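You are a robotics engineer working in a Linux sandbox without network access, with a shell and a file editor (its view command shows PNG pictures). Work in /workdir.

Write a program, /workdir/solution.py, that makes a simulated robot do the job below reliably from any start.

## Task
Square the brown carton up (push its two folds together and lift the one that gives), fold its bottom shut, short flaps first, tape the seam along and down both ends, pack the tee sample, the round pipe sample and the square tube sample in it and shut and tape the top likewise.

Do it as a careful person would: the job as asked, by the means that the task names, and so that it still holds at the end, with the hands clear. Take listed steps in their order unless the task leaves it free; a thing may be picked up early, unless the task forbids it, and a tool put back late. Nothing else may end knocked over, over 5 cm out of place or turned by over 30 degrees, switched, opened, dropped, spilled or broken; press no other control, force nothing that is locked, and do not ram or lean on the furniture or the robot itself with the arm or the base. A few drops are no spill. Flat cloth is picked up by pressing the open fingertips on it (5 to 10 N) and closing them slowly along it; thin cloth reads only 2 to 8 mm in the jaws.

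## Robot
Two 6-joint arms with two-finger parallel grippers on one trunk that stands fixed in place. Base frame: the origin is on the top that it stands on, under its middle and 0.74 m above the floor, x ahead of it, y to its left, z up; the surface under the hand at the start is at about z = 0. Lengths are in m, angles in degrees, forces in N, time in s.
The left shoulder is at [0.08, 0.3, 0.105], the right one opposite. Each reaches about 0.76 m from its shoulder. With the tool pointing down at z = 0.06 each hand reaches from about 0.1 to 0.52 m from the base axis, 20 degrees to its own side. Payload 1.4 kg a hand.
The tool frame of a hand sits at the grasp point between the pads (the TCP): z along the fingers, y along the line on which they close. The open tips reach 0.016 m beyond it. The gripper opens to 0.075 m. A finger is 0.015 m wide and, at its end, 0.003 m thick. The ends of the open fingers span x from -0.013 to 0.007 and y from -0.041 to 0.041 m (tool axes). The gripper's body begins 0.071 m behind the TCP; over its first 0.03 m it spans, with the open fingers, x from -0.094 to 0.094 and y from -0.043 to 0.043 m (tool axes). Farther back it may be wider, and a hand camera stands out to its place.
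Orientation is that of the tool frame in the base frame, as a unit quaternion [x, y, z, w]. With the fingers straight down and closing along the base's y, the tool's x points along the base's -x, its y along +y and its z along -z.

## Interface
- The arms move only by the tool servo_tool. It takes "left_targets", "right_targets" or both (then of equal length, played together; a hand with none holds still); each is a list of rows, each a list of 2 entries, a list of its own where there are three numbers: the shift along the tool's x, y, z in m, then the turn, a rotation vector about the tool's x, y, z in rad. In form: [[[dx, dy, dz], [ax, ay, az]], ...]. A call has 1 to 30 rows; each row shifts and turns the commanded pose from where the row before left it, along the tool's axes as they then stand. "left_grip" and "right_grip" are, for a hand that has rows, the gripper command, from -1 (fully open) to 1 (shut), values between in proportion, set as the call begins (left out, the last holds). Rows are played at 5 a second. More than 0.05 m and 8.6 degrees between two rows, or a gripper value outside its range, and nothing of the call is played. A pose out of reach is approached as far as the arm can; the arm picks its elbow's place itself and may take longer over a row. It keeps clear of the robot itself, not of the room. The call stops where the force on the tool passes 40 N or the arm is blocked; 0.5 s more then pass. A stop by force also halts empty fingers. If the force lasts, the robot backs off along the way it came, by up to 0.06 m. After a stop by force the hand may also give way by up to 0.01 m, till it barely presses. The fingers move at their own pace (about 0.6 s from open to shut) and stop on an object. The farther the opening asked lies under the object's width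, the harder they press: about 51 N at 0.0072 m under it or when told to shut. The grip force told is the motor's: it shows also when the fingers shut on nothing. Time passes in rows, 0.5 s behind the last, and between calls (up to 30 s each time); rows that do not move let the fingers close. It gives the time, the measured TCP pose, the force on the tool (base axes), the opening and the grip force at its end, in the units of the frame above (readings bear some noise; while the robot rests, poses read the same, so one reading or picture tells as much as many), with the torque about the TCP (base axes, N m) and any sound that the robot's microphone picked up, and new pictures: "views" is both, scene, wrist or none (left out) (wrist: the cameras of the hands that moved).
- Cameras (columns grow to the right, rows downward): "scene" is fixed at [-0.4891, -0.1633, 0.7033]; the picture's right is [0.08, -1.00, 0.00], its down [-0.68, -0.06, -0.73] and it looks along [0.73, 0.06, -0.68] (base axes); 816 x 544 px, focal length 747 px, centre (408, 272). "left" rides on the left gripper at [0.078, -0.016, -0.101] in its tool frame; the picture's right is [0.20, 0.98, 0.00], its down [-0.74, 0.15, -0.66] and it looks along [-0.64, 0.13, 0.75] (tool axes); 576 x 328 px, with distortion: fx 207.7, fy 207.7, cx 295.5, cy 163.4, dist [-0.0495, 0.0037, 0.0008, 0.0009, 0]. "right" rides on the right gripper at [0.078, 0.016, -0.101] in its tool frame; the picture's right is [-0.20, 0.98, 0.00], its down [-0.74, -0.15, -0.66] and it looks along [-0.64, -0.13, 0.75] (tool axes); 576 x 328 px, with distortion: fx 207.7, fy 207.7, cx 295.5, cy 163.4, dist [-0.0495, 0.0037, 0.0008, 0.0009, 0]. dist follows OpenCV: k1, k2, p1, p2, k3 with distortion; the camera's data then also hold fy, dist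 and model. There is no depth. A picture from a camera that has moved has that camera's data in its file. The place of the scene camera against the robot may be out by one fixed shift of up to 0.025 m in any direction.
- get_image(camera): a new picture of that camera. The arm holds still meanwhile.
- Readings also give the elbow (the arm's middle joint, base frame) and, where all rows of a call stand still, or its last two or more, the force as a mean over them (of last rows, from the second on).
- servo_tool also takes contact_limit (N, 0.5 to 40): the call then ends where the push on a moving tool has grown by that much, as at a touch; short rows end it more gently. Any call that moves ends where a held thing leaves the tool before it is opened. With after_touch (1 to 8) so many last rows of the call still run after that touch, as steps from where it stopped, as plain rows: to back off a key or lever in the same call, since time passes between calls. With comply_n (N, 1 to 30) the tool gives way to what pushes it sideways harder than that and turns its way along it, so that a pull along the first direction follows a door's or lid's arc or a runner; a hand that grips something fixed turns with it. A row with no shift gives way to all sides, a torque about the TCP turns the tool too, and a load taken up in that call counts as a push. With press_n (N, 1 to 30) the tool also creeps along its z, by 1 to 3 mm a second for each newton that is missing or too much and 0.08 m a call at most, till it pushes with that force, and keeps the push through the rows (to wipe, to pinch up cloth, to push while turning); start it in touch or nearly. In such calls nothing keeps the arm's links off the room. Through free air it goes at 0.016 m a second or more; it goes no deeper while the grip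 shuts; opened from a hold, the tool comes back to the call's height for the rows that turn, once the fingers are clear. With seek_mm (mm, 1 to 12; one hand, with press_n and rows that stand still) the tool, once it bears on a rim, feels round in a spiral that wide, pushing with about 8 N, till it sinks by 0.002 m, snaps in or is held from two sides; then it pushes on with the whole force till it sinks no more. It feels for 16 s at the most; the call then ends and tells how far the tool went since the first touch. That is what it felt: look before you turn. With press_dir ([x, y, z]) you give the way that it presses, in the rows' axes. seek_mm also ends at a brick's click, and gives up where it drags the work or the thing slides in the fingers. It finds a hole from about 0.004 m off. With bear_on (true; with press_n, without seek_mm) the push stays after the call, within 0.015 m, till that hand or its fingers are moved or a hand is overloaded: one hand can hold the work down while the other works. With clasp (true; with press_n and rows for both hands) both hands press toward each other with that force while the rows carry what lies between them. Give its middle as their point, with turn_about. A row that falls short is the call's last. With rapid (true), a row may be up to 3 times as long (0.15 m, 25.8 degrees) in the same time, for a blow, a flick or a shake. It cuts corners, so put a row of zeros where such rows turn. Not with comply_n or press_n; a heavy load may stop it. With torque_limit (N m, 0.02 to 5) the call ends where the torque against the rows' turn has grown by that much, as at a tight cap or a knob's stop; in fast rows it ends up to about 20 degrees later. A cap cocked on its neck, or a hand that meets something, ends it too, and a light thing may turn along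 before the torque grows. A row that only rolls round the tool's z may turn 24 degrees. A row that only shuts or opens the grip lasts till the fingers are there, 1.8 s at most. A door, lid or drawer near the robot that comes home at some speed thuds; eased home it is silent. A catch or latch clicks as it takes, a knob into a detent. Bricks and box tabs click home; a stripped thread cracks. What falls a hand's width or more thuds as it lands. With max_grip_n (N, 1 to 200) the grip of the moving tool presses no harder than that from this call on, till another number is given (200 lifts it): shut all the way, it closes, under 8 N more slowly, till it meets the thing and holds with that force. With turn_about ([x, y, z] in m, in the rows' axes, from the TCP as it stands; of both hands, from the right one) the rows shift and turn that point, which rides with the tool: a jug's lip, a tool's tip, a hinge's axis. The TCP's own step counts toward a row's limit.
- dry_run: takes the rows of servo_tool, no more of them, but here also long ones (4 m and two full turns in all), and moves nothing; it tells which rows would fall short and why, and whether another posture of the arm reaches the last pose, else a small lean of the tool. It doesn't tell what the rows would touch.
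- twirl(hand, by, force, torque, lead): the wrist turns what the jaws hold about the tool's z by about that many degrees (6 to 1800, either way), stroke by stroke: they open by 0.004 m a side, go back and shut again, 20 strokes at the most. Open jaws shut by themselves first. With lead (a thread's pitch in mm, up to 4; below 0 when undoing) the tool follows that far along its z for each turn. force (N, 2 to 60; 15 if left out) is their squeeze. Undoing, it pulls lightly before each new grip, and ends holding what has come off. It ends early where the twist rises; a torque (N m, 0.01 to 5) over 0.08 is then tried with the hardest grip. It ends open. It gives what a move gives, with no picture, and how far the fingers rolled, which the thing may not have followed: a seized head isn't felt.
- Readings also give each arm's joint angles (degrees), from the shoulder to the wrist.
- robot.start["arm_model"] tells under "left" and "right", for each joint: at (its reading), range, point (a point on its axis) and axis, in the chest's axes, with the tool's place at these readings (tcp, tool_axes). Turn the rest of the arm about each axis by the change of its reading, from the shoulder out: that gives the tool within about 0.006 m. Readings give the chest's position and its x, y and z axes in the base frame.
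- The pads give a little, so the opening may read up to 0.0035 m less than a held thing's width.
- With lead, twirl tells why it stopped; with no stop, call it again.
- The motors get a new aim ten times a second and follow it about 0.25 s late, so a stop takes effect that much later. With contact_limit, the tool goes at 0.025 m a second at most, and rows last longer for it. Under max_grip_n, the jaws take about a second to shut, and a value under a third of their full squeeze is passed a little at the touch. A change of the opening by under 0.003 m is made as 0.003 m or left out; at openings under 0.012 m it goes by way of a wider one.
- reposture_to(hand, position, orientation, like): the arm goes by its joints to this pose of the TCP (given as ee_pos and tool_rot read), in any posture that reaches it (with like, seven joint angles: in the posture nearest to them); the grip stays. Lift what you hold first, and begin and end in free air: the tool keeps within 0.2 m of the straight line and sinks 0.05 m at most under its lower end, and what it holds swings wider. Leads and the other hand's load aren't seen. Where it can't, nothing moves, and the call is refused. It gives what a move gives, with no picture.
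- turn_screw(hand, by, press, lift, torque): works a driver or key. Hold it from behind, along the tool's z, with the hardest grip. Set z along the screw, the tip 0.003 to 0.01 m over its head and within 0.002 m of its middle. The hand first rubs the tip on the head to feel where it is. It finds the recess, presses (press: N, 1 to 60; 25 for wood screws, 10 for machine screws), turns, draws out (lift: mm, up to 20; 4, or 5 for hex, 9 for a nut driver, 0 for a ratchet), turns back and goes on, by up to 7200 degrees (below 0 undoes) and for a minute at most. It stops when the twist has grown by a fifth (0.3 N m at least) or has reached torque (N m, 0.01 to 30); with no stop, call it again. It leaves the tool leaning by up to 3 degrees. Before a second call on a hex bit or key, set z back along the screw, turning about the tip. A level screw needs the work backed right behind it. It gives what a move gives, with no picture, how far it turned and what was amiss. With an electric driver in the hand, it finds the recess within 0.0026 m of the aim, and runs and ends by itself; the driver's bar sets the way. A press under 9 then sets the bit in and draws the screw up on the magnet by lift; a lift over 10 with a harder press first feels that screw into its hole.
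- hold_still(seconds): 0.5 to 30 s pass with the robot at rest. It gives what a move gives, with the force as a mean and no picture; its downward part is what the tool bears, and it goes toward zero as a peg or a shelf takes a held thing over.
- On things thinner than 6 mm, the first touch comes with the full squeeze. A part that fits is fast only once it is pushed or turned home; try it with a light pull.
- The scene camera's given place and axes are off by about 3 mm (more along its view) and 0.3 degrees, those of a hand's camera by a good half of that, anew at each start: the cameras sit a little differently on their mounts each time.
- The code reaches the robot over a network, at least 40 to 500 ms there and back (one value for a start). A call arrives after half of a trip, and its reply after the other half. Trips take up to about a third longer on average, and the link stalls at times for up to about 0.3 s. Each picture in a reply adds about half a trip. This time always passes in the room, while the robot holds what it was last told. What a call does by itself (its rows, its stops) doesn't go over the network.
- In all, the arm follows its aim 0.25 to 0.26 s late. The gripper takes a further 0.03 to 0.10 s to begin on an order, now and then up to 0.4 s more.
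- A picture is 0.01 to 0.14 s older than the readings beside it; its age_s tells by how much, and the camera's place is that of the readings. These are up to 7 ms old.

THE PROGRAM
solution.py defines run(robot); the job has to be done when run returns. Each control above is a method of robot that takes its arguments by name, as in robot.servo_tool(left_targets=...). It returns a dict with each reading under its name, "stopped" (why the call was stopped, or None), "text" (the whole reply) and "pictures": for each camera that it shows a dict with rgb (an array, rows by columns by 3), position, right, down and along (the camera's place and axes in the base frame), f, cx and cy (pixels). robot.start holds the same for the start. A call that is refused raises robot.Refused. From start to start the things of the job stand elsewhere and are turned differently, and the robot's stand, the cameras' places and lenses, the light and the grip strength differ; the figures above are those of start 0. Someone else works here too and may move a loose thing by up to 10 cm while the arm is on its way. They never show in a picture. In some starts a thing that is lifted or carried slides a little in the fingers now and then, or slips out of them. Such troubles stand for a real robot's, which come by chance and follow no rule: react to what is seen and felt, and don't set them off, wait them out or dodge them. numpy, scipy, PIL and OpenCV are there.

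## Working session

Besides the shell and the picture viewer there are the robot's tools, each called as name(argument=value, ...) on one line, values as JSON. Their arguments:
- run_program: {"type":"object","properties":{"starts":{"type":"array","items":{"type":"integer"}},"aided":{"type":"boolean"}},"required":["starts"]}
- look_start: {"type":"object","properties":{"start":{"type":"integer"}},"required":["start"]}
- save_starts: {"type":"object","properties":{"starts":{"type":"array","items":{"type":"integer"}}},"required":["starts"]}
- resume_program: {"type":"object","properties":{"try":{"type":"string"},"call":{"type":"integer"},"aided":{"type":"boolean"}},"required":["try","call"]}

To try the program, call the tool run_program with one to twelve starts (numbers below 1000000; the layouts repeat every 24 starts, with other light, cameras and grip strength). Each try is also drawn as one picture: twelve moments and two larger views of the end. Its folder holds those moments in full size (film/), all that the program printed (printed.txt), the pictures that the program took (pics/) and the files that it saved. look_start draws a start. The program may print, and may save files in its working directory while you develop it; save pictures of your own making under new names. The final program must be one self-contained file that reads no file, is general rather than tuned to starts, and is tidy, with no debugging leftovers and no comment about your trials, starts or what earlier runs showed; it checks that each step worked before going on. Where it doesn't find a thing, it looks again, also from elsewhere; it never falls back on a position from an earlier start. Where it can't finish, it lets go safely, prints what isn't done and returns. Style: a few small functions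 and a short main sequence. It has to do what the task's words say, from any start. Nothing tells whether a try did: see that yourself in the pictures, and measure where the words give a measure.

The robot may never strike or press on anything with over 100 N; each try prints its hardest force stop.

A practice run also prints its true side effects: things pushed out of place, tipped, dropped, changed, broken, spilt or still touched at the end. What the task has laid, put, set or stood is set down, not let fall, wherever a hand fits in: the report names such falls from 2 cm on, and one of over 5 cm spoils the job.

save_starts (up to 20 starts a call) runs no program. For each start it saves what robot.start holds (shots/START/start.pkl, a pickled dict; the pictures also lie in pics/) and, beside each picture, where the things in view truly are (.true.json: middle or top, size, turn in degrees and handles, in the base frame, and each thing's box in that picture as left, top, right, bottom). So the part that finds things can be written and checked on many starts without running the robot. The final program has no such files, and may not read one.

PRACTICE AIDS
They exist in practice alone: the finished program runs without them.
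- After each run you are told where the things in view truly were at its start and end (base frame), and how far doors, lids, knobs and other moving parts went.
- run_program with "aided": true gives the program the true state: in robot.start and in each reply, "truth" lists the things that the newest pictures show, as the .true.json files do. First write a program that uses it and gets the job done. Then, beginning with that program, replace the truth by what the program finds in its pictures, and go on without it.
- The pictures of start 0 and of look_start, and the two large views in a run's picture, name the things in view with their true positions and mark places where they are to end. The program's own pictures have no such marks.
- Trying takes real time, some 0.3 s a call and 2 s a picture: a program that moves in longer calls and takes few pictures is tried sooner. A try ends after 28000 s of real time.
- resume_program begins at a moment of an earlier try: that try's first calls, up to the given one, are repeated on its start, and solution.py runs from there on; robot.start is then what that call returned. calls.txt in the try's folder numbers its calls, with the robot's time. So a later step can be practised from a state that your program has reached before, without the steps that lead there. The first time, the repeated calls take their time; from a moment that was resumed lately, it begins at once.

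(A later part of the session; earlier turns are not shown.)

```bash
cd /workdir && cat src/g_square.py src/h_flaps.py
```

```text
# ---------------------------------------------------------------- squaring the carton up and turning it over

def fold(angle):
    """The fold that rises, in the frame of the lying carton."""
    return V(LONG, 0, WALL) + ry(-angle)[..., 0] * 2 * SHORT


def upright_tip(C, p, tilt, out=28, at=END):
    """Shut fingers with their flat toward -x, the hand leaning toward +x by tilt and toward -y by out."""
    return C @ T(p, ry(tilt) @ rx(out) @ pointing(0, 90, -90)) @ T(-at)


def anchor(C, z=0):
    return tip(C, (-.117, 0, z), -18, 52, -90)


PAW = V(.002, .0375, .016)      # the end of one of the open fingers


def astride(C, angle, up=0, off=0):
    """Open fingers astride the rising fold, one on the roof and one behind the wall."""
    behind = max(0, WALL / np.sin(rad(angle)) - .014 / np.tan(rad(angle))) + off
    return upright_tip(C, fold(angle) + V(behind - .0728, 0, WALL + .001 + up), 14, 18, PAW)


def finger(C, x, y, head, pitch, z=.012):
    return tip(C, V(x, y, z), head, pitch, -90)


def squaring_room(b, x, y, yaw):
    """How much room the carton has there to rise and lean over, and both hands to work on it."""
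    C, loose = flat(x, y, yaw), movable(b)
    swept = np.array([fold(a) * (1, 0, up) + V(-back, y, 0) for a in (2, 30, 60, 90, 115, 135) for up in (.5, 1)
                      for back in np.linspace(0, .22, 5) for y in (-.126, -.06, .126)])
    right = [upright_tip(C, (.28, 0, .03), 28), upright_tip(C, fold(50), -2), astride(C, 90), astride(C, 137)]
    return np.min([clearance(b, xf(C, swept), loose), b.fit(R, right, loose),
                   b.fit(L, [anchor(C @ T(-X * .02), .02), finger(C, -.085, .04, -10, 60)], loose),
                   b.fit(L, [anchor(C)], loose, force=C[..., :3, 0] * 22 - Z * 19) + .015], 0)


def drag(b, goal):
    """Slides the flat carton to the goal under a fingertip of each hand."""
    def room(h, *x):
        return b.fit(h, [finger(C, *x, z) for C in (b.carton.pose, goal) for z in (.01, .05)], ('carton', 'arm'))

    def plan():
        for h, usual in ((L, (-.06, .02, 0, 75)), (R, (.1, .03, 0, 98))):
            spots[h] = choose(lambda *x: room(h, *x), usual, (.04, .06, 40, 23), .02)
        return {h: finger(b.carton.pose, *spots[h], .05) for h in BASE}

    spots = {}
    approach(b, b.carton, plan, {L: 0, R: 0})
    C = b.carton.pose
    for h in BASE:
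        b.goal[h] = b.touch(h, finger(C, *spots[h]))
        b.press(h, -4 * Z)
    paths = {h: [M @ inv(C) @ b.goal[h] for M in line(C, goal, .012, 3)] for h in BASE}
    b.push = {h: [(unit((paths[h][-1] - b.goal[h])[:3, 3]) * 2 - 4 * Z, END)] for h in BASE}
    b.follow(paths, .006, 3)
    b.relax(L, R)
    b.moves({h: shift(b.pose(h), Z * .04) for h in BASE})
    b.carton = see(b, b.carton.but(goal))


def push_folds(b, height):
    """Pushes the two folds of the flat carton together and lifts the right one, which gives."""
    approach(b, b.carton, lambda: {L: anchor(b.carton.pose @ T(-X * .008), .04),
                                   R: upright_tip(b.carton.pose, (.28, 0, .03), 28)}, {L: 0, R: 0})
    C = b.carton.pose
    u = C[:3, 0]
    b.move(L, anchor(C, .02))
    b.settle(L)
    b.goal[L] = b.touch(L, anchor(C, .004))
    b.press(L, -14 * Z)
    z = xf(b.touch(R, upright_tip(C, (.28, 0, 0), 28)), END)[2] + height
    b.move(R, upright_tip(C, (.28, 0, z + .006), 28))
    b.move(R, upright_tip(C, (.27, 0, z), 28))
    b.settle(R)
    b.move(R, upright_tip(C, (.25, 0, z), 28), .005)
    for angle, force in ((2, 5), (2, 10), (2, 16), (2, 22), (2, 28), (5, 28), (8, 28), (11, 26), (15, 24), (20, 20),
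                         (28, 16), (38, 12), (50, 9), (62, 7), (76, 5), (90, 4)):
        b.push = {L: [(u * force * .8 - Z * max(14, force * .7), END)],
                  R: [(C[:3, :3] @ unit(V(-LONG, 0, WALL) - fold(angle)) * force, END)]}
        p = fold(angle) - fold(2) + V(.25 + .01 * min(1, (angle - 2) / 30), 0, z)
        b.play({R: line(b.goal[R], upright_tip(C, p, np.clip(32 - .6 * angle, -3, 28)), .006), L: [b.goal[L]] * 2})
    b.hold(20)
    b.relax(R)
    b.play({R: [upright_tip(C, fold(a) + V(.0003 * (90 - a), 0, 0), -3) for a in range(86, 14, -4)]})
    b.nudge(R, u * .02 + Z * .03)
    b.relax(L)
    b.nudge(L, Z * .03 - u * .01)
    b.carton = see(b, *[b.carton.but(angle=a) for a in (40, 25, 55, 2)])


def lean_over(b):
    """Leans the half open carton over to the other side and holds it there, so that it springs back to square."""
    approach(b, b.carton, lambda: {L: anchor(b.carton.pose @ T(-X * .008), .03),
                                   R: astride(b.carton.pose, b.carton.x[3], .035, .015)}, {L: 0, R: .075})
    C, now = b.carton.pose, b.carton.x[3]
    u = C[:3, 0]

    def lean(steps):
        for a, along, down in steps:
            if a > now:
                b.push[R] = [(-u * along, PAW * (1, -1, 1)), (-Z * down, PAW)]
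                b.move(R, astride(C, a, .003 * (not down)), .008)

    b.goal[L] = b.touch(L, anchor(C, .004))
    b.press(L, u * 3 - Z * 6)
    b.move(R, astride(C, now, .004, .012), .008)
    b.settle(R)
    lean([(now + 5, 2, 0), (55, 3, 0), (70, 3, 0), (82, 3, 2), (89, 3, 9), (93, 2, 19)])
    b.relax(L)
    b.nudge(L, (Z - u) * .02)
    note(b, b.carton.but(angle=93))
    withdraw(b, L)
    lean([(102, 0, 16), (115, 0, 9), (130, 0, 5), (138, 0, 4)])
    b.hold(30)
    b.hold(25)
    b.relax(R)
    b.play({R: [astride(C, a, .005) for a in range(134, 76, -4)]})
    b.nudge(R, u * .012 + Z * .008)
    b.carton = see(b, *[b.carton.but(angle=a) for a in (90, 75, 55)])


def square_up(b, place):
    enough = squaring_room(b, *place[:2, 3], yaw_of(place)) - .008
    for height in (.009, .008, .011, .007, .009):
        for _ in range(3):
            if b.carton.x[3] < 12 and (squaring_room(b, *b.carton.x[:3]) < enough
                                       or (V(*dist(b.carton.pose, place)) > (.025, 6)).any()):
                drag(b, place)
        if b.carton.x[3] < 12:
            push_folds(b, height)
    for _ in range(3):
        if 12 < b.carton.x[3] < 85:
            lean_over(b)
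    if not 83 < b.carton.x[3] < 100:
        raise Trouble('the carton is not square')


SIDE = {L: -1, R: 1}


def pin(h, F, off, *angles):
    """A fingertip on an end wall; F lies midway between the two walls."""
    return tip(F, X * SIDE[h] * (LONG + WALL + .001 + off), *angles)


def pin_room(b, h, way, angles, skip):
    """How well a hand that points so fits on the end wall all along the way, with only its tip touching."""
    poses = [pin(h, way[0], .025, *angles)] + [pin(h, F, 0, *angles) for F in way]
    return np.minimum(b.fit(h, poses, skip, force=way[0][..., :3, 0] * -6 * SIDE[h]),
                      skim(h, pointing(*angles), X * SIDE[h]) / 800)


def clasp(b, course, force):
    """Holds the carton between a fingertip on each end wall, and takes their middle through the frames of course()."""
    def plan():
        way = course()
        for h, usual in ((L, (0, 20, 0)), (R, (135, 25, 0))):
            angles[h] = choose(lambda *x: pin_room(b, h, way, x, ('carton', 'arm')), usual, (45, 40, 180), .02)
        print('#pins', {h: (I(a), round(float(pin_room(b, h, way, a, ('carton', 'arm'))), 3)) for h, a in angles.items()})
        return {h: pin(h, way[0], .025, *angles[h]) for h in BASE}

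    angles = {}
    approach(b, b.carton, plan, {L: 0, R: 0})
    way = course()
    b.moves({h: pin(h, way[0], .015, *angles[h]) for h in BASE})
    b.settle(L, R)
    b.moves({h: pin(h, way[0], 0, *angles[h]) for h in BASE}, .008)
    for F, G in zip([way[0]] + way, way):
        b.push = {h: [(-SIDE[h] * G[:3, 0] * force, END)] for h in BASE}
        b.play({h: [pin(h, M, 0, *angles[h]) for M in line(F, G, .008, 2) + [G] * 2] for h in BASE})
        b.say('pin', L, R)
        if norm(xf(b.pose(L), END) - xf(b.pose(R), END)) < 2 * LONG - .02:
            break
    b.relax(L, R)
    b.hold(2)
    b.moves({h: pin(h, G, .025, *angles[h]) for h in BASE}, .008)


def slide(b, goal, within=(.012, 4)):
    """Slides the open carton to the goal. The fingers press a little aslant, so that it stays square."""
    def course():
        c = b.carton
        F = T(Z * max(c.height - .02, .07), rz((c.x[3] - 90) / 3)) if c.height else T(ry(-c.x[3])[:, 0] * .05, ry(-3))
        return [M @ F for M in (c.pose, lerp(c.pose, aim, .5), aim)]

    aim = goal
    for _ in range(3):
        if (V(*dist(b.carton.pose, goal)) > within).any():
            clasp(b, course, 3.5)
            b.carton = see(b, b.carton.but(goal))
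            if (V(*dist(b.carton.pose, aim)) < (.025, 10)).all():
                aim = lerp(goal, aim @ inv(b.carton.pose) @ goal, .7)


def nip(C, angle, slant, x, off=0):
    """Jaws on the near edge of the lying carton's roof, coming in aslant from the left."""
    return C @ T(fold(angle) + V(x - LONG, -.107 - off, WALL / 2), rz(-slant) @ frame(Y, -X)) @ T(Z * -off)


def tipped(C, angle):
    """The lying carton's frame when it has been tipped away from the robot and still touches the bench."""
    return C @ T(Z * (.126 * np.sin(rad(angle)) + .079 * np.cos(rad(angle))), rx(-angle)) @ T(Z * -.079)


def nip_room(b, C, slant, x, skip):
    poses = [nip(C, 90, slant, x, .028)] + [nip(tipped(C, a), 90, slant, x) for a in (0, 30)]
    corner = xf(inv(nip(T(), 90, slant, x)), (-.112, -.1215, .156))[..., 0]
    return np.minimum(b.fit(L, poses, skip, .04), corner - .001)


def tipping_place(b, near):
    """Where the lying carton has room and the left hand gets at its roof."""
    def room(x, y, yaw, *grasp):
        C, corners = flat(x, y, yaw), grid(np.linspace(-.114, .114, 7), (-.126, .126), (0, .08, .16))
        return np.minimum(clearance(b, xf(C, corners), movable(b)), nip_room(b, C, *grasp, movable(b)))

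    return flat(*choose(room, (*near[:2, 3], yaw_of(near), 55, -.04), (.12, .2, 45, 20, .06), .014)[:3])


def stand_up(b, goal):
    """Takes the lying carton by its near flap and stands it at the goal, bottom up."""
    def plan():
        grasp[:] = choose(lambda *x: nip_room(b, b.carton.pose, *x, ('carton', 'arm')), (58, -.04), (20, .06), .02)
        return {L: nip(b.carton.pose, b.carton.x[3], *grasp, .03)}

    grasp = np.zeros(2)
    withdraw(b, R)
    approach(b, b.carton, plan, {L: .04})
    c = b.carton
    b.move(L, plan()[L])
    b.settle(L)
    b.move(L, nip(c.pose, c.x[3], *grasp), .01)
    b.settle(L)
    b.grip(L, 1)
    b.say('nip', L)
    b.press(L, Z * -2.5)
    b.follow({L: [nip(c.pose, a, *grasp) for a in np.arange(c.x[3], 108, 2)]}, .01, 2)
    b.say('lean', L)
    b.relax(L)
    b.play({L: [nip(c.pose, a, *grasp) for a in range(106, 90, -2)]})
    b.say('back', L)
    b.push[L] = [(Z * 1.2, Z * .09)]
    way = [shift(tipped(lerp(c.pose, goal, (a / 90) ** 2), a), Z * min(a / 1500, .01)) for a in range(2, 91, 2)]
    b.play({L: [nip(C, 92, *grasp) for C in way]})
    b.settle(L)
    b.say('over', L)
    b.relax(L)
    b.nudge(L, Z * -.012, .003)
    b.say('down', L)
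    b.grip(L, jaws(.03))
    b.move(L, nip(tipped(goal, 90), 92, *grasp, .03), .01)
    b.carton = see(b, c.but(goal, 88, height=BOTTOM_UP), c, c.but(goal))


def turn_upright(b, goal):
    """Lifts the carton by two points off its middle, so that it swings round, and sets it down on its taped bottom."""
    def course():
        if b.carton.height == LYING:
            first, *way = (-.033, .07), (0, .128), (0, .128), (0, .1), (.009, .083)
        else:
            first, *way = (-.037, .098), (0, .162), (0, .162), (-.035, .15), (.05, .124), (.037, .078)
        return [b.carton.pose @ T((0, *first))] + [goal @ T((0, *p)) for p in way]

    for _ in range(4):
        if b.carton.height != UPRIGHT:
            clasp(b, course, 7)
            c = b.carton.but(goal)
            turned = [c.but(angle=90, upper=np.zeros(4), lower=SHUT, height=h) for h in (UPRIGHT, LYING)]
            b.carton = see(b, *turned, c)
    if b.carton.height != UPRIGHT:
        raise Trouble('the carton is not upright')


# ---------------------------------------------------------------- folding the flaps

RIGHT, FAR, LEFT, NEAR = range(4)


def spot(c, i, angle, reach=.057, along=0):
    """A frame on the outside of upper flap i (or of its wall): x out of the card, z away from the hinge."""
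    return c.poses(c.x)[i] @ T(V(WALL / 2, 0, HINGE[i]), ry(-angle)) @ T((WALL / 2, along, reach))


def poke(c, F, off, angles, at=END):
    """The tool pose that has this point of the fingers over the spot F."""
    return T(xf(F, X * off), c.pose[:3, :3] @ pointing(*angles)) @ T(-at)


def finger_way(b, h, i, end, along, usual, span, gap=0, other=None):
    """Gives the pose of a finger on flap i for any angle, such that the hand clears the flaps on either side."""
    c, start = b.carton, b.carton.x[4 + i]
    beside = [part for k, part in enumerate(c.solids(c.x)) if (k - i) % 2 and k % 4 != LEFT]

    def pose(angle, off, x):
        return poke(c, spot(c, i, angle, .057 + 2 * off * (gap > 0), along), off, x, END + Y * gap / 2)

    def room(*x):
        poses = [pose(start, .02, x)] + [pose(a, 0, x) for a in np.linspace(start, end, 4)]
        gaps = [b.apart(h, ik(h, M)[0], [other], 0) + .015 for M in poses[2:] if other is not None]
        return np.min(gaps + [b.fit(h, poses, ('carton', 'arm'), gap, beside),
                              skim(h, poses[0][..., :3, :3], spot(c, i, end)[:3, 0]) / 800 + .02], 0)

    best = choose(room, usual, span, .015)
    print('#way', h, I(best), round(float(room(*best)), 3))
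    return lambda angle, off=0: pose(angle, off, best)


STANCE = {LEFT: ((0, 12, 0), (2, 25, 2), .06), RIGHT: ((135, 25, 0), (45, 40, 150), 0),
          NEAR: ((90, 42, 0), (45, 40, 150), 0)}      # of a hand that backs up a wall: angles, their span, opening


def backstop(b, h, i, along, others):
    """Gives the pose of the fingertips by wall i, clear of the other hand at these poses."""
    c, (usual, span, gap) = b.carton, STANCE[i]
    F = spot(c, i, 0, -.016, along)

    def room(*x):
        poses = [poke(c, F, off, x) for off in (0, .02)]
        return np.min([b.fit(h, poses, ('carton', 'arm'), gap, force=-7 * F[:3, 0]),
                       b.apart(h, ik(h, poses[0])[0], others, 0), skim(h, poses[0][..., :3, :3], F[:3, 0]) / 800], 0)

    best = choose(room, usual, span, .015)
    print('#stop', h, I(best), round(float(room(*best)), 3))
    return lambda off: poke(c, F, off, best)


def sprung(angle):
    """Where a flap comes to rest that has been held at this angle."""
    return .78 * angle - 25


def bend(b, h, i, way, end, force, answer, firm, gap=0):
    """Folds flap i under a finger and holds it till the crease has set. The other hand meets the force with answer."""
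    c, other, start = b.carton, OTHER[h], b.carton.x[4 + i]
    b.move(h, way(start), .008)
    angles = np.linspace(start, end, int((end - start) / 14) + 2)
    for a, z in zip(angles, angles[1:]):
        F = -spot(c, i, min(z, 120))[:3, 0] * force * min(1, .35 + (z - start) / 60)
        b.push = {h: [(F, END + Y * gap / 2)], other: [(answer(F), END)]}
        b.follow({h: [way(k) for k in np.linspace(a, z, 4)[1:]], **({other: [b.goal[other]]} if firm else {})}, .006, 2)
    for _ in range(2):
        b.hold(28)
    b.say('held', h, other)
    b.relax(*((L, R) if firm else (h,)))
    free = sprung(end) - 10
    b.play({h: [way(a) for a in np.arange(end, free, -4)] + [way(free, .015)], other: [b.goal[other]]})


def check_flap(b, i, end):
    """Looks whether flap i has stayed folded. Where a long one has not, the short ones have been in its way."""
    angles = (sprung(end), 25, 3) if i in (FAR, NEAR) else (sprung(end), 3)
    b.carton = see(b, *[b.carton.but(upper=np.where(np.arange(4) == i, a, b.carton.x[4:])) for a in angles])
    if i in (FAR, NEAR) and b.carton.x[4 + i] < 30:
        b.carton.x[[4 + LEFT, 4 + RIGHT]] = 75


def fold_against(b, h, i, wall, end, force, along, usual, span, gap=0):
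    """Folds flap i with one hand while a fingertip of the other backs the carton up at this wall."""
    other, start = OTHER[h], b.carton.x[4 + i]

    def plan():
        way = finger_way(b, h, i, end, along, usual, span, gap)
        stop = backstop(b, other, wall, -along, [way(a) for a in np.linspace(start, end, 4)])
        ways[:] = way, stop
        return {other: stop(.02), h: way(start, .02)}

    ways = []
    approach(b, b.carton, plan, {h: gap, other: STANCE[wall][2]})
    bring(b, plan())
    b.settle(L, R)
    (way, stop), out = ways, spot(b.carton, wall, 0)[:3, 0]
    b.move(other, stop(.001), .008)
    bend(b, h, i, way, end, force, lambda F: -out * .8 * max(0, F @ out), True, gap)
    b.move(other, stop(.02), .01)
    check_flap(b, i, end)


def on_top(c, x, y, z, head=0, pitch=48):
    """Fingers on the shut flaps."""
    return tip(c.pose, V(x, y, c.height + HINGE[FAR] + WALL / 2 + .003 + z), head, pitch, 0)


def fold_held(b, i, end, force, hold, usual, span):
    """The right hand folds flap i while the left one holds the carton down at this point of its top."""
    def plan():
        ways[:] = [finger_way(b, R, i, end, .012 * (i == NEAR), usual, span, other=on_top(b.carton, *hold, 0))]
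        return {L: on_top(b.carton, *hold, .065), R: ways[0](b.carton.x[4 + i], .02)}

    ways = []
    approach(b, b.carton, plan, {L: 0, R: 0})
    bring(b, plan())
    b.settle(L, R)
    c = b.carton
    b.move(R, ways[0](c.x[4 + i]), .008)
    for z, push in ((.035, 0), (.02, 4), (.008, 8), (0, 13), (0, 17)):
        b.push[L] = [(-Z * push, END)]
        b.move(L, on_top(c, *hold, z), .005)
    b.say('down', L)
    bend(b, R, i, ways[0], end, force, lambda F: F * (-.6, -.6, 0) - 17 * Z, False)
    b.relax(L)
    b.move(L, on_top(c, *hold, .065), .006)
    check_flap(b, i, end)


def shut(b):
    """Folds the upper flaps in. The short ones go first, and well past flat, since they spring back."""
    for _ in range(14):
        flaps = b.carton.x[4:]
        if flaps[RIGHT] > 35:
            slide(b, b.station, (.025, 7))
        if flaps[RIGHT] < 35:
            fold_against(b, R, RIGHT, LEFT, 120, 7, 0, (20, 70, 0), (50, 15, 180))
        elif flaps[LEFT] < 35:
            fold_against(b, L, LEFT, RIGHT, 110, 6.5, 0, (0, 62, 0), (20, 15, 20))
        elif flaps[LEFT] < 85:
            fold_against(b, R, LEFT, LEFT, 152, 7, 0, (107, 76, 90), (60, 25, 180))
        elif flaps[RIGHT] < 85:
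            fold_held(b, RIGHT, 155, 7, (-.098, 0), (20, 70, 0), (50, 15, 180))
        elif flaps[FAR] < 38:
            fold_against(b, L, FAR, NEAR, 92, 10, .03, (0, 40, 0), (10, 22, 10), .04)
        elif flaps[NEAR] < 38:
            fold_held(b, NEAR, 92, 10, (-.04, .033), (75, 38, 0), (40, 30, 150))
        else:
            return
    raise Trouble('the flaps do not stay folded')
```

```bash
cd /workdir && cat src/i_tape.py dev/harness.py dev/mock.py dev/mock_more.py dev/off.py dev/j2.py dev/j3.py dev/j6.py dev/j7.py dev/t1.py
```

```text
# ---------------------------------------------------------------- taping

ROLLER = T((.141, -.05, .029), rz(-5))      # on the gun
RIM = LONG + WALL + .0125                   # where the roller runs on an end wall


def seam(c):
    """The frame of the seam: x runs from the right end, where the tape starts, to the left one."""
    return c.pose @ T(Z * (c.height + HINGE[FAR] + WALL / 2), rz(180))


def gun_at(Q, x, z, slope):
    """The gun with its roller at x and z of the seam Q, and its handle leading and rising by slope."""
    return Q @ T((x, 0, z), ry(-slope) @ frame(Y, -X)) @ inv(ROLLER)


def check_hold(b):
    """Looks how the gun sits in the fingers."""
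    load, b.load[R] = b.load[R], np.zeros((0, 4))
    views, b.load[R] = b.look(), load
    held = Held(b.pose(R), *b.held)
    share, x, _, _ = locate(b, held, views, held.x, .02)
    print('#hold', round(share, 2), I(x * V(1000, 1000, 1000, 1, 1, 1)))
    if share < .3 or b.gap(R) < .015:
        raise Trouble('the tape gun has slipped')
    b.held = b.gun, held.slipped(x)


def hold_seam(b):
    """The open left hand presses both long flaps flat, and leans against the gun that is to come."""
    c = b.carton
    b.move(L, on_top(c, -.04, 0, .045, 0, 42), .01)
    for z, force, gap in ((.025, 4, .06), (.01, 10, .049), (0, 15, .042), (0, 19, .042)):
        b.push[L] = [(-Z * force, END)]
        b.play({L: line(b.goal[L], on_top(c, -.04, 0, z, 0, 45), .004)}, {L: jaws(gap)})
    b.say('hold', L)
    b.carton = see(b, c.but(upper=np.full(4, 90)))
    b.press(L, c.pose[:3, :3] @ V(3, 0, -19))


def hold_aside(b):
    """The left hand makes way for the gun, and holds the carton down by its far edge."""
    c = b.carton
    b.relax(L)
    b.move(L, on_top(c, -.04, 0, .03, 0, 45), .01)
    b.move(L, on_top(c, -.035, .06, .03, -48, 40), grip=1)
    b.settle(L)
    b.move(L, on_top(c, -.035, .06, 0, -48, 40), .008)
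    for share in (.5, 1):
        b.press(L, c.pose[:3, :3] @ V(-2.5, 0, -16) * share)
    b.say('side', L)


def stroke(b):
    """Rolls the tape up the right end, along the seam and down the left end, and tilts the gun to cut it."""
    def roll(x, z, slope, ahead=0, down=0):
        b.push[R] = [weight(b), (Q[:3, 0] * ahead - Z * down, roller)]
        b.play({R: line(b.goal[R], gun_at(Q @ T(steer), x, z, slope) @ inv(hold), .006, 3)})
        b.gunsay(Q, (x, z, slope, ahead, down), roller)
        x, y, z = xf(inv(Q) @ b.pose(R), roller)
        if abs(y) > .025 or (abs(x) < .1 and z < -.012):
            raise Trouble('the tape gun is off its way')
        steer[1] = np.clip(steer[1] - .6 * y, -.015, .015)
        return x, z

    Q, hold, steer = seam(b.carton), b.held[1], np.zeros(3)
    roller = xf(hold, ROLLER[:3, 3])
    for ahead in (0, 2.5, 5, 5):
        roll(-RIM, -.06, 93, ahead)
    for z in (-.045, -.028):
        wall = roll(-RIM, z, 92, 5, -2)[0]
    for up in np.arange(-.016, .03, .004):
        x, z = roll(wall, up, 90, 4.5, -2)
        if x > wall + .012 and z > -.005:
            break
    z = roll(-.085, z, 80, 0, 9)[1]
    x, z = roll(-.06, z, 72, 0, 10)
    hold_aside(b)
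    b.mark('aside')
    aim = -.06
    while x < .085 and aim < .13:
        aim += np.clip((.095 - x) / 2, .008, .028)
        x, z = roll(aim, z, 66 - 120 * aim, 0, 10)
    for aim in np.arange(aim, .17, .005):
        if roll(aim, z, 54, 0, 5.5)[1] < z - .003:
            break
    z -= .0125
    roll(RIM + .004, z - .012, 42)
    for depth, ahead in ((.012, -2), (.014, -4.5), (.035, -4.5), (.06, -4.5)):
        roll(RIM, z - depth, 38, ahead, 1)
    for slope in (46, 54, 60, 66, 72):
        roll(RIM, z - .06, slope, -4.5)
        if 'snap' in b.now['text']:
            break
    roll(RIM + .025, z - .06, slope)
    roll(RIM + .025, .045, 66)
    b.relax(L)
    b.nudge(L, Z * .04, .012)


def bare(b, views):
    """Where the tape belongs, from end to end: 1 where the views show none, 0 where they do, else not a number."""
    Q, leg = seam(b.carton), np.linspace(-.04, -.008, 4)
    P = np.vstack([V(-.114, 0, leg), V(np.linspace(-.1, .1, 17), 0, 0), V(.114, 0, leg[::-1])])
    normals = np.where(P[:, 2:] < 0, X * np.sign(P[:, :1]), Z) @ Q[:3, :3].T
    across = xf(Q, P + V(-.05, -.01, .01, .05)[:, None, None] * Y)
    votes = []
    for view in views:
        view.screens = []
        r, _, blue = np.log(cv2.GaussianBlur(view.rgb, (0, 0), 1) + 6).transpose(2, 0, 1)
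        tint, rays = view.at(r - blue, view.pixels(across)), view.pose[:3, 3] - across[1]
        clear = ~view.hidden(across) & (tint > .27) & ((rays * normals).sum(1) > .25 * norm(rays, axis=1))
        strip, card = (np.where(clear[k], tint[k], np.nan) for k in ([1, 2], [0, 3]))
        votes.append(np.fmax(*strip) - np.fmin(*card))
    print('#tint', I(np.nan_to_num(np.fmax.reduce(votes), nan=-9.9) * 10))
    return np.heaviside(.38 - np.fmax.reduce(votes), 0)


def taped(b):
    """Whether the tape runs along the seam and down both ends."""
    b.carton = see(b, *[b.carton.but(upper=(94, a, 94, a)) for a in (90, 53)])
    Q, views = seam(b.carton), b.look()
    for h, x, way in ((L, .114, -X - Z * .7), (R, -.114, X - Z * .7), (L, .04, -Z), (R, -.04, -Z)):
        if np.isnan(bare(b, views)[slice(12, None) if h == L else slice(13)]).any():
            with suppress(Blocked):
                b.peer(h, xf(Q, (x, 0, -.02)), Q[:3, :3] @ way, .22)
                views += b.look(h, 'scene')
    missing = bare(b, views)
    return not np.nansum(missing) and np.isnan(missing).sum() <= 8 and b.carton.x[4 + NEAR] > 80


def tape(b):
    for _ in range(4):
        slide(b, b.station @ T((.017, .005, 0), rz(-3)))
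        pick(b, b.gun)
        place = b.gun.pose
        approach(b, b.carton, lambda: {R: gun_at(seam(b.carton), -.16, -.06, 93) @ inv(b.held[1]),
                                       L: on_top(b.carton, -.045, 0, .07, 0, 36)}, {L: .071})
        b.settle(L, R)
        check_hold(b)
        b.gunsay(seam(b.carton), (0,) * 5, xf(b.held[1], ROLLER[:3, 3]))
        b.move(R, gun_at(seam(b.carton), -.16, -.06, 93) @ inv(b.held[1]))
        hold_seam(b)
        b.settle(R)
        b.mark('held')
        stroke(b)
        withdraw(b, L)
        put(b, place)
        b.mark('put')
        if taped(b):
            return
    raise Trouble('the tape does not cover the seam')

# ---- development harness (not part of the final program)
import pickle,time,base64,zlib,traceback
np.set_printoptions(precision=4,suppress=True,linewidth=200)
def I(v): return '('+','.join(str(int(round(x))) for x in v)+')'
MM=V(1000,1000,1)
def pack(o):
    if isinstance(o,Thing): return ('THING',type(o).__name__,{k:pack(v) for k,v in o.__dict__.items() if k not in('shapes',)})
    if isinstance(o,dict): return {k:pack(v) for k,v in o.items()}
    if isinstance(o,list): return [pack(v) for v in o]
    if isinstance(o,tuple) and o and isinstance(o[0],Thing): return [pack(v) for v in o]
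    return o
def unpack(o):
    if isinstance(o,tuple) and len(o)==3 and isinstance(o[0],str) and o[0]=='THING': t=globals()[o[1]].__new__(globals()[o[1]]);t.__dict__.update(unpack(o[2]));return t
    if isinstance(o,dict): return {k:unpack(v) for k,v in o.items()}
    if isinstance(o,list): return [unpack(v) for v in o]
    return o
class Dev(Job):
    def __init__(s,robot,state=None):
        Job.__init__(s,robot);s.n=0;s.truth={};s._log=[];s._views=[];s._marks={}
        if state: state.pop('r',0);state.pop('seen',0);s.__dict__.update(unpack(state));BASE.update({h:BUILT[h]+s.fix[SLOT[h]+6:][:3] for h in BASE})
        if s.held: s.held=(s.samples.get(s.held[0].name,s.gun),s.held[1])
        s.note(s.now)
    def note(s,r):
        if 'truth' not in r and 'time' not in r: return
        s._seen={t['name']:t for t in r.get('truth',[]) or []};s.truth.update(s._seen)
    def snap(s):
        d=pack({k:v for k,v in s.__dict__.items() if k not in('robot','now') and not k.startswith('_')})
        d['seen']=s._seen;d['r']={k:v for k,v in s.now.items() if k not in('pictures','truth','text')};return pickle.loads(pickle.dumps(d))
    def mark(s,name): s._marks[name]=s.snap();print(f'== {name} @{s.n} t{s.now["time"]:.0f}',carton_state(s))
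    def call(s,control,**a):
        r=Job.call(s,control,**a);s.n+=1;s.note(r)
        msg=[l for l in r.get('text','').split('\n') if 'out of reach' in l or 'stopped' in l or 'sound' in l or ('heard' in l and 'rip' not in l and 'snap' not in l)]
        if control=='dry_run' and ('short by' in r['text'] or not hasattr(s,'_dry')): s._dry=1;print('   dry',r['text'][:200].replace('\n',' '));msg=0
        if msg: print(f'   >>#{s.n}',[l[:40]+'..'+l[-110:] if len(l)>160 else l for l in msg])
        s._log.append(pickle.loads(pickle.dumps(dict(n=s.n,seen=s._seen,r={k:v for k,v in s.now.items() if k not in('pictures','truth','text')},goal=s.goal,fix=s.fix,push=s.push))));return r
    def view(s,name,picture):
        v=Job.view(s,name,picture);v.n=s.n
        if SAVE: s._views.append((s.n,name,dict(picture,rgb=cv2.imencode('.png',picture['rgb'])[1]),dict(s.snap(),bare=0,inland=0)))
        return v
    def play(s,paths,grips=(),**o):
        for h,p in paths.items():
            q,m=ik(h,p)
            if m.min()<0: print('! reach',h,I(q[m.argmin()]),round(m.min(),1),int(m.argmin()),len(p))
            keep=s.load[h];s.load[h]=keep[:0];c=s.room(h,q,skip=[k for k in s.solids if k not in('leaflet','wall')]+['arm'],tips=.05).min();s.load[h]=keep
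            if c<-.005: print(f'! room #{s.n}',h,round(c,3))
        Job.play(s,paths,grips)
    def force(s,h): return np.array(s.now.get(h+'_mean force',s.now[h+'_wrist_force']))
    def say(s,tag,*hs):
        print(f'#{s.n} {tag}',*[f'|{h[0]} p{I(s.pose(h)[:3,3]*1000)} e{I((s.pose(h)-s.goal[h])[:3,3]*1000)} a{I(deg(rotvec(s.pose(h)[:3,:3]@s.goal[h][:3,:3].T)))} F{I(s.force(h))} g{s.gap(h)*1000:.0f}' for h in hs],carton_state(s))
    def gunsay(s,Q,a,roller):
        o='';t=s._seen.get('red tape gun');M=cpose(s) if s._seen and 'MOCK' not in globals() else None
        if t and M is not None:
            n=M[:3,2]*np.sign(M[:3,2]@Q[:3,1]);c,h=[(V(*p)-M[:3,3])@n for p in(t['centre'],t['handles'][0])];o=f'Y{(c+1.57*(c-h))*1000:.0f} lean{deg((h-c)/.092):.0f} d{I(Q[:3,:3].T@(t["centre"]-xf(s.pose(R)@s.held[1],Z*.029))*1000)} C{I(xf(inv(Q),M[:3,3])[:2]*1000)}{wrap(yaw_of(M)-yaw_of(Q),180):.0f}'
        snd=[l for l in s.now.get('text','').split('\n') if l.startswith('heard')]
        print(f'#{s.n}',I(V(*a)*(1000,1000,1,1,1)),'ro',I(xf(inv(Q)@s.pose(R),roller)*1000),'F',I(Q[:3,:3].T@s.force(R)),o,*[l[7:] for l in snd])
SAVE=True
def part(b,n): return b._seen.get(('brown carton '+n).strip())
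def W(b):
    for k in('left','right','back'):
        t=part(b,k+' wall')
        if t: return 180-t['now'] if k=='back' else t['now']
    return 90
def cpose(b):
    """true pose of the carton: origin mid of the walls, x to the right wall, y to the top, z to the back wall"""
    w=rad(W(b));s=V(np.cos(w),0,np.sin(w));n=V(s[2],0,-s[0])
    Q={'left wall':(V(-.11,0,0)-n*.002,n),'right wall':(V(.11,0,0)+n*.002,-n),'back wall':(s*.075+V(0,0,.002),V(0,0,-1)),'':(-s*.075-V(0,0,.002),V(0,0,1))};P={k:v[0] for k,v in Q.items()}
    for w,(p,n) in Q.items():
        w=w.split(' ')[0] or 'front'
        for e,k in(('top',1),('bottom',-1)):
            t=part(b,f'{w} {e} flap')
            if t: a=rad(t['now']);P[f'{w} {e} flap']=p+n*.0375*np.sin(a)+V(0,k*((.0465 if w in('left','right') else .0505)+.0375*np.cos(a)),0)
    K=[k for k in P if part(b,k)]
    if len(K)<3: return None
    A=np.array([P[k] for k in K],float);B=np.array([part(b,k)['centre'] for k in K])
    r=Rotation.align_vectors(B-B.mean(0),A-A.mean(0))[0].as_matrix();return T(B.mean(0)-r@A.mean(0),r)
def carton_state(b):
    if 'MOCK' in globals() or not b._seen: return ''
    g=lambda n:(f"{part(b,n)['now']:.0f}" if part(b,n) else '?');o=f'W{W(b):.1f}'
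    for e in('bottom','top'):
        f='/'.join(g(f'{w} {e} flap') for w in('left','right','front','back'))
        if f.strip('-0?/'): o+=' '+e[0].upper()+f
    M=cpose(b)
    if M is not None: o+=f" C{I(M[:3,3]*1000)}{I(Rotation.from_matrix(M[:3,:3]).as_euler('ZYX',degrees=True))}"
    return o
def true_x(b,t):
    if t.name=='carton':
        M=cpose(b)
        if M is None: return None
        w=W(b) if (M[2,2]>.7 or M[2,1]>.7) else 180-W(b)
        p=M[:3,3]-(0 if t.height else M[:3,0]*.075*np.cos(rad(w)));return V(*p[:2],yaw_of(M),w)
    k=[v for n,v in b._seen.items() if t.name in n and not t.name=='carton']
    return V(*k[0]['centre'][:2],k[0].get('yaw',0)) if k else None
_find=find
def find(b,ts,views,*a,**k):
    t0=time.time();ok=t=_find(b,ts,views,*a,**k)
    if not ok: print(f'#{b.n} NOT FOUND {ts[0].name} {len(views)}v');return ok
    x=true_x(b,t)
    if VERB: print(f'#{b.n} find {t.name} {len(views)}v {t.share:.2f} {I(t.x*np.r_[MM,[1]*(len(t.x)-3)]) if t.name=="carton" else I(t.x*MM)}',f'g{ts.index(t)}'*(len(ts)>1),'' if x is None else f'err {I((t.x[:2]-x[:2])*1000)}{I(wrap(t.x[2:len(x)]-x[2:],180))}')
    return ok
VERB=True
def run(robot):
    st=None
    if 'STATES' in globals():
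        S=[pickle.loads(zlib.decompress(base64.b64decode(x))) for x in STATES];st=min(S,key=lambda s:abs(s['r']['time']-robot.start['time'])+norm(np.subtract(s['r']['right_ee_pos'],robot.start['right_ee_pos'])))
    b=Dev(robot,st)
    try: job(b)
    except Trouble as e: print('TROUBLE',e,[f'{f.name}:{f.lineno}' for f in traceback.extract_tb(e.__traceback__)][1:-1])
    except Exception: print(traceback.format_exc())
    b.mark('end');pickle.dump({'log':b._log,'views':b._views,'marks':b._marks},open('log.pkl','wb'));print('\n'+' '*2500)
_identify=identify
def identify(b,p,views):
    _identify(b,p,views);print('#ID',I(p*1000),[(k[:3],round(float(t.share),2),I(t.x*MM)) for k,t in b.samples.items()])
# kinematic stand-in: catches crashes, reach and self-collision before a real run.  mock.py START[,START..] [v]
import sys,io,contextlib,os,json;os.chdir('/tmp')
G={'__name__':'sol','MOCK':1};exec(open('/workdir/solution.py').read(),G);globals().update({k:v for k,v in G.items() if k!='__name__'})
LAYOUT=pickle.load(open('/workdir/dev/layouts.pkl','rb'))
class Mock:
    class Refused(Exception): pass
    def __init__(s,k):
        s.start=pickle.load(open(f'/workdir/shots/{k%24}/start.pkl','rb'));s.pics=s.start['pictures']
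        s.cmd={h:T(s.start[h+'_ee_pos'],Rotation.from_quat(s.start[h+'_tool_rot']).as_matrix()) for h in BASE}
        if 'STATES' in G:
            st=[pickle.loads(zlib.decompress(base64.b64decode(x))) for x in G['STATES']];st=min(st,key=lambda a:norm(a['leaflet'][2]['x'][:2]-LAYOUT[k%24]['leaflet'][:2]));s.cmd=st['sent'];s.start=dict(st['r'],pictures=s.pics)
        s.r=dict(s.start,text='',stopped=None)
    def servo_tool(s,views=None,**a):
        s.r=r=dict(s.r)
        for h in BASE:
            for d,w in a.get(h+'_targets',[]): s.cmd[h]=s.cmd[h]@T(d,rot(w))
            M=s.cmd[h];r[h+'_ee_pos']=M[:3,3];r[h+'_tool_rot']=Rotation.from_matrix(M[:3,:3]).as_quat()
            if h+'_grip' in a: r[h+'_finger_gap']=.0375*(1-a[h+'_grip'])
        r['time']+=.5+.2*max(len(a.get(h+'_targets',[])) for h in BASE);return r
    def get_image(s,camera): return {'pictures':s.pics}
_leads=Bot.leads
def leads(s,h,path):
    q,a=_leads(s,h,path);c=s.own_room(h,q+a).min()
    if c<-.012: print(f'! guard #{s.n}',h,round(c,3))
    return q,a*0
Mock.dry_run=lambda s,**a:{'text':''}
Bot.leads=leads;Bot.look=lambda s,*c:[];Bot.view=lambda s,*c:None;Dev.view=Bot.view;Dev.snap=lambda s:dict.fromkeys(('n','seen','r','goal','fix','push'))
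def touch(s,h,goal,*a,**k): s.move(h,goal);return goal
Bot.touch=touch
def find(b,ts,views,*a,**k):
    t=ts[0]
    if not hasattr(t,'share'): t.x[:3]=LAYOUT[K%24][t.name]
    t.share=1;b.solids[t.name]=t.solids(t.x);return t
G['find']=find
if os.path.exists('/workdir/dev/mock_more.py'): exec(open('/workdir/dev/mock_more.py').read())
for K in eval(sys.argv[1]+','):
    o=io.StringIO();t0=time.time()
    with contextlib.redirect_stdout(o): G['run'](Mock(K))
    print('START',K,f'{time.time()-t0:.0f}s')
    for l in o.getvalue().split('\n'):
        if l.strip() and (l[0] not in '#=' or len(sys.argv)>2): print(' ',l[:200])
def chart(b,views):
    ly=LAYOUT[K%24];g=ly['tape gun'];sq=abs(g[2]-5)<1;n=V(1,0,0) if sq else V(.707,.707,0);u=V(n[1],-n[0],0);v0=.68 if sq else n[:2]@g[:2]+.535;u0=u[:2]@g[:2]
    b.solids['wall']=[solid(T(),[-n],[-v0+.025])];b.bench=solid(T(),[n,-n,u],[v0,.75-v0,u0+.42]);b.bare=(CELLS@n<v0)&(CELLS@n>v0-.75)&(CELLS@u<u0+.42)
    for k,v in ly.items():
        if 'sample' in k or 'insul' in k: b.bare&=norm(CELLS[...,:2]-v[:2],axis=-1)>.045
    b.bare&=outside(CELLS[...,None,:]+Z*.001,.005,b.obstacles(['clutter']))>0
def find_samples(b,views):
    chart(b,views)
    for k in(Tee,Pipe,Tube): t=k(*LAYOUT[K%24][k.name]);t.share=1;b.samples[t.name]=t;b.solids[t.name]=t.solids(t.x)
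G.update(chart=chart,find_samples=find_samples)
_grip=Bot.grip
def grip(s,h,v,**k):
    _grip(s,h,v,**k)
    if v==1 and h==R:
        import inspect;f=inspect.stack()[1].frame.f_locals
        if 'thing' in f: s.now['right_finger_gap']=f.get('width') or f['thing'].width
Bot.grip=grip
G['check_hold']=lambda b:None
_n=[0]
def bare(b,views):
    _n[0]+=1;return np.zeros(25)*(1 if _n[0]%5 in(3,4,0) else np.nan)
G['bare']=bare
exec(open('/workdir/dev/vis.py').read())
LAYOUT=pickle.load(open('/workdir/dev/layouts.pkl','rb'))
def world(k):
    b=Dev(Still(start(k)));ly=LAYOUT[k]
    for t in(b.leaflet,b.gun,b.carton): t.x[:3]=ly[t.name];b.solids[t.name]=t.solids(t.x)
    for c in(Tee,Pipe,Tube): t=c(*ly[c.name]);b.samples[t.name]=t;b.solids[t.name]=t.solids(t.x)
    g=ly['tape gun'];sq=abs(g[2]-5)<1;n=V(1,0,0) if sq else V(.707,.707,0);b.solids['wall']=[solid(T(),[-n],[-(.66 if sq else n[:2]@g[:2]+.51)])]
    u=V(n[1],-n[0],0);v0=.68 if sq else n[:2]@g[:2]+.535;b.bench=solid(T(),[n,-n,u],[v0,.75-v0,u[:2]@g[:2]+.42])
    b.goal={h:fk(h,REST[h]) for h in BASE};b.loose=('carton','tape gun','arm','others',*b.samples);return b
def why(b,h,M,skip=(),gap=0):
    q,m=ik(h,M);P,r,s,e=b.balls(h,q,gap);r=r.copy();d={k:v.min() for k,v in off_stand(P,r).items() if k!=h}
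    d['own']=np.minimum(off_stand(P,r)[h],to_segment(P,s,e)-.039-r)[:-11].min()-.005;r[:2]-=.03;d['table']=(P[:,2]-r).min()+.008
    d.update({k:outside(P,r,v) for k,v in b.solids.items() if k not in skip});k=min(d,key=d.get)
    return f'{I(q)} m{m:.0f} {k} {d[k]*1000:.0f}'
exec(open('/workdir/dev/top.py').read())
def job(b):
    if 'STATES' not in globals(): survey(b);b.mark('survey')
    loose=('carton','tape gun','arm','others',*b.samples)
    b.gun_home=b.gun.pose
    C=flat(*choose(lambda *x:squaring_room(b,*x),(.25,-.17,-55),(.1,.2,45),.015));S=flat(.31,-.2,-50);print('place',I(C[:2,3]*1000),round(yaw_of(C)))
    P=turning_place(b);print('turn',I(P[:2,3]*1000),round(yaw_of(P)))
    zone=[box(P,(-.2,-.15,0),(.2,.17,1)),box(C,(-.24,-.14,0),(.345,.14,1)),box(S,(-.2,-.15,0),(.25,.15,1)),box(b.carton.pose,(-.11,-.126,0),(.26,.126,1))]
    for t in(b.gun,*b.samples.values()): set_aside(b,t,zone)
    b.mark('clear')
    square_up(b,C);b.mark('square')
    swing(b,P,(-.025,.065),(-.014,.1505),.172,[b.carton.but(angle=180-b.carton.x[3],height=.127)]);b.mark('stood')
    slide(b,S);b.mark('station')
def job(b):
    b.station=flat(.31,-.2,-50)
    tape(b);b.mark('taped')
def job(b):
    b.station=flat(.31,-.2,-50)
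    print(taped(b))
    turn_upright(b,b.station@flat(-.012,.01,-8));b.mark('upright')
def job(b):
    t=b.samples[Tube.name];withdraw(b,L)
    def tr(tag):
        k=[v for n,v in b.truth.items() if 'tube' in n][0]
        print(b.n,tag,'tip',I(xf(b.pose(R),END)*1000),'e',I((b.pose(R)-b.goal[R])[:3,3]*1000),'F',I(b.force(R)),'tube',I(V(*k['centre'])*1000),k.get('yaw'))
    for pitch,roll,gap,F in((24,90,0,3),(24,-90,0,6),(36,0,0,3),(24,112,0,3)):
        p=t.pose[:3,3];head=deg(np.arctan2(*(p-BASE[R])[1::-1]))
        def P(d,z): return tip(flat(*t.x[:2],head),(d,0,z),0,pitch,roll)
        approach(b,t,lambda:{R:P(.005,.06)},{R:gap})
        b.move(R,P(.005,.045));b.settle(R);b.goal[R]=b.touch(R,P(.005,.032));b.press(R,-Z*F);b.look('scene');tr(f'press {pitch,roll,F}')
        u=rz(head)[:,0];b.push[R]=[(-Z*F-u*.4*F,END)]
        for _ in range(2): b.nudge(R,-u*.012,.004);b.look('scene');tr('drag')
        b.relax(R);b.nudge(R,Z*.04);see(b,t,least=.5)
exec(open('/workdir/dev/off.py').read())
for k in sorted(LAYOUT):
    b=world(k);o=f'{k:2}'
    for t in b.samples.values():
        p=t.pose[:3,3]-BASE[R];hd=deg(np.arctan2(p[1],p[0]));x0=t.x.copy()
        def room(*x):
            M=t.pose@t.grasp(*x);return b.fit(R,[M,backed(M)],(t.name,'arm','carton','tape gun'),t.opening)
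        if t.name==Pipe.name: t.x[2]=hd
        span=(t.half[0]-.0239,50,55,15)
        x=max((choose(room,(0,head,90,0),span,.012) for head in(0,180)),key=lambda x:room(*x))
        o+=f' |{t.name[:3]} {I(x0[:2]*1000):11} r{norm(p[:2])*100:.0f} a{wrap(x0[2]-hd,180):3.0f} {I(x[1:]):14} {room(*x)*1000:4.0f}'
    print(o,[(n[:5],I(v[:2]*1000)) for n,v in LAYOUT[k].items() if 'insul' in n])
```

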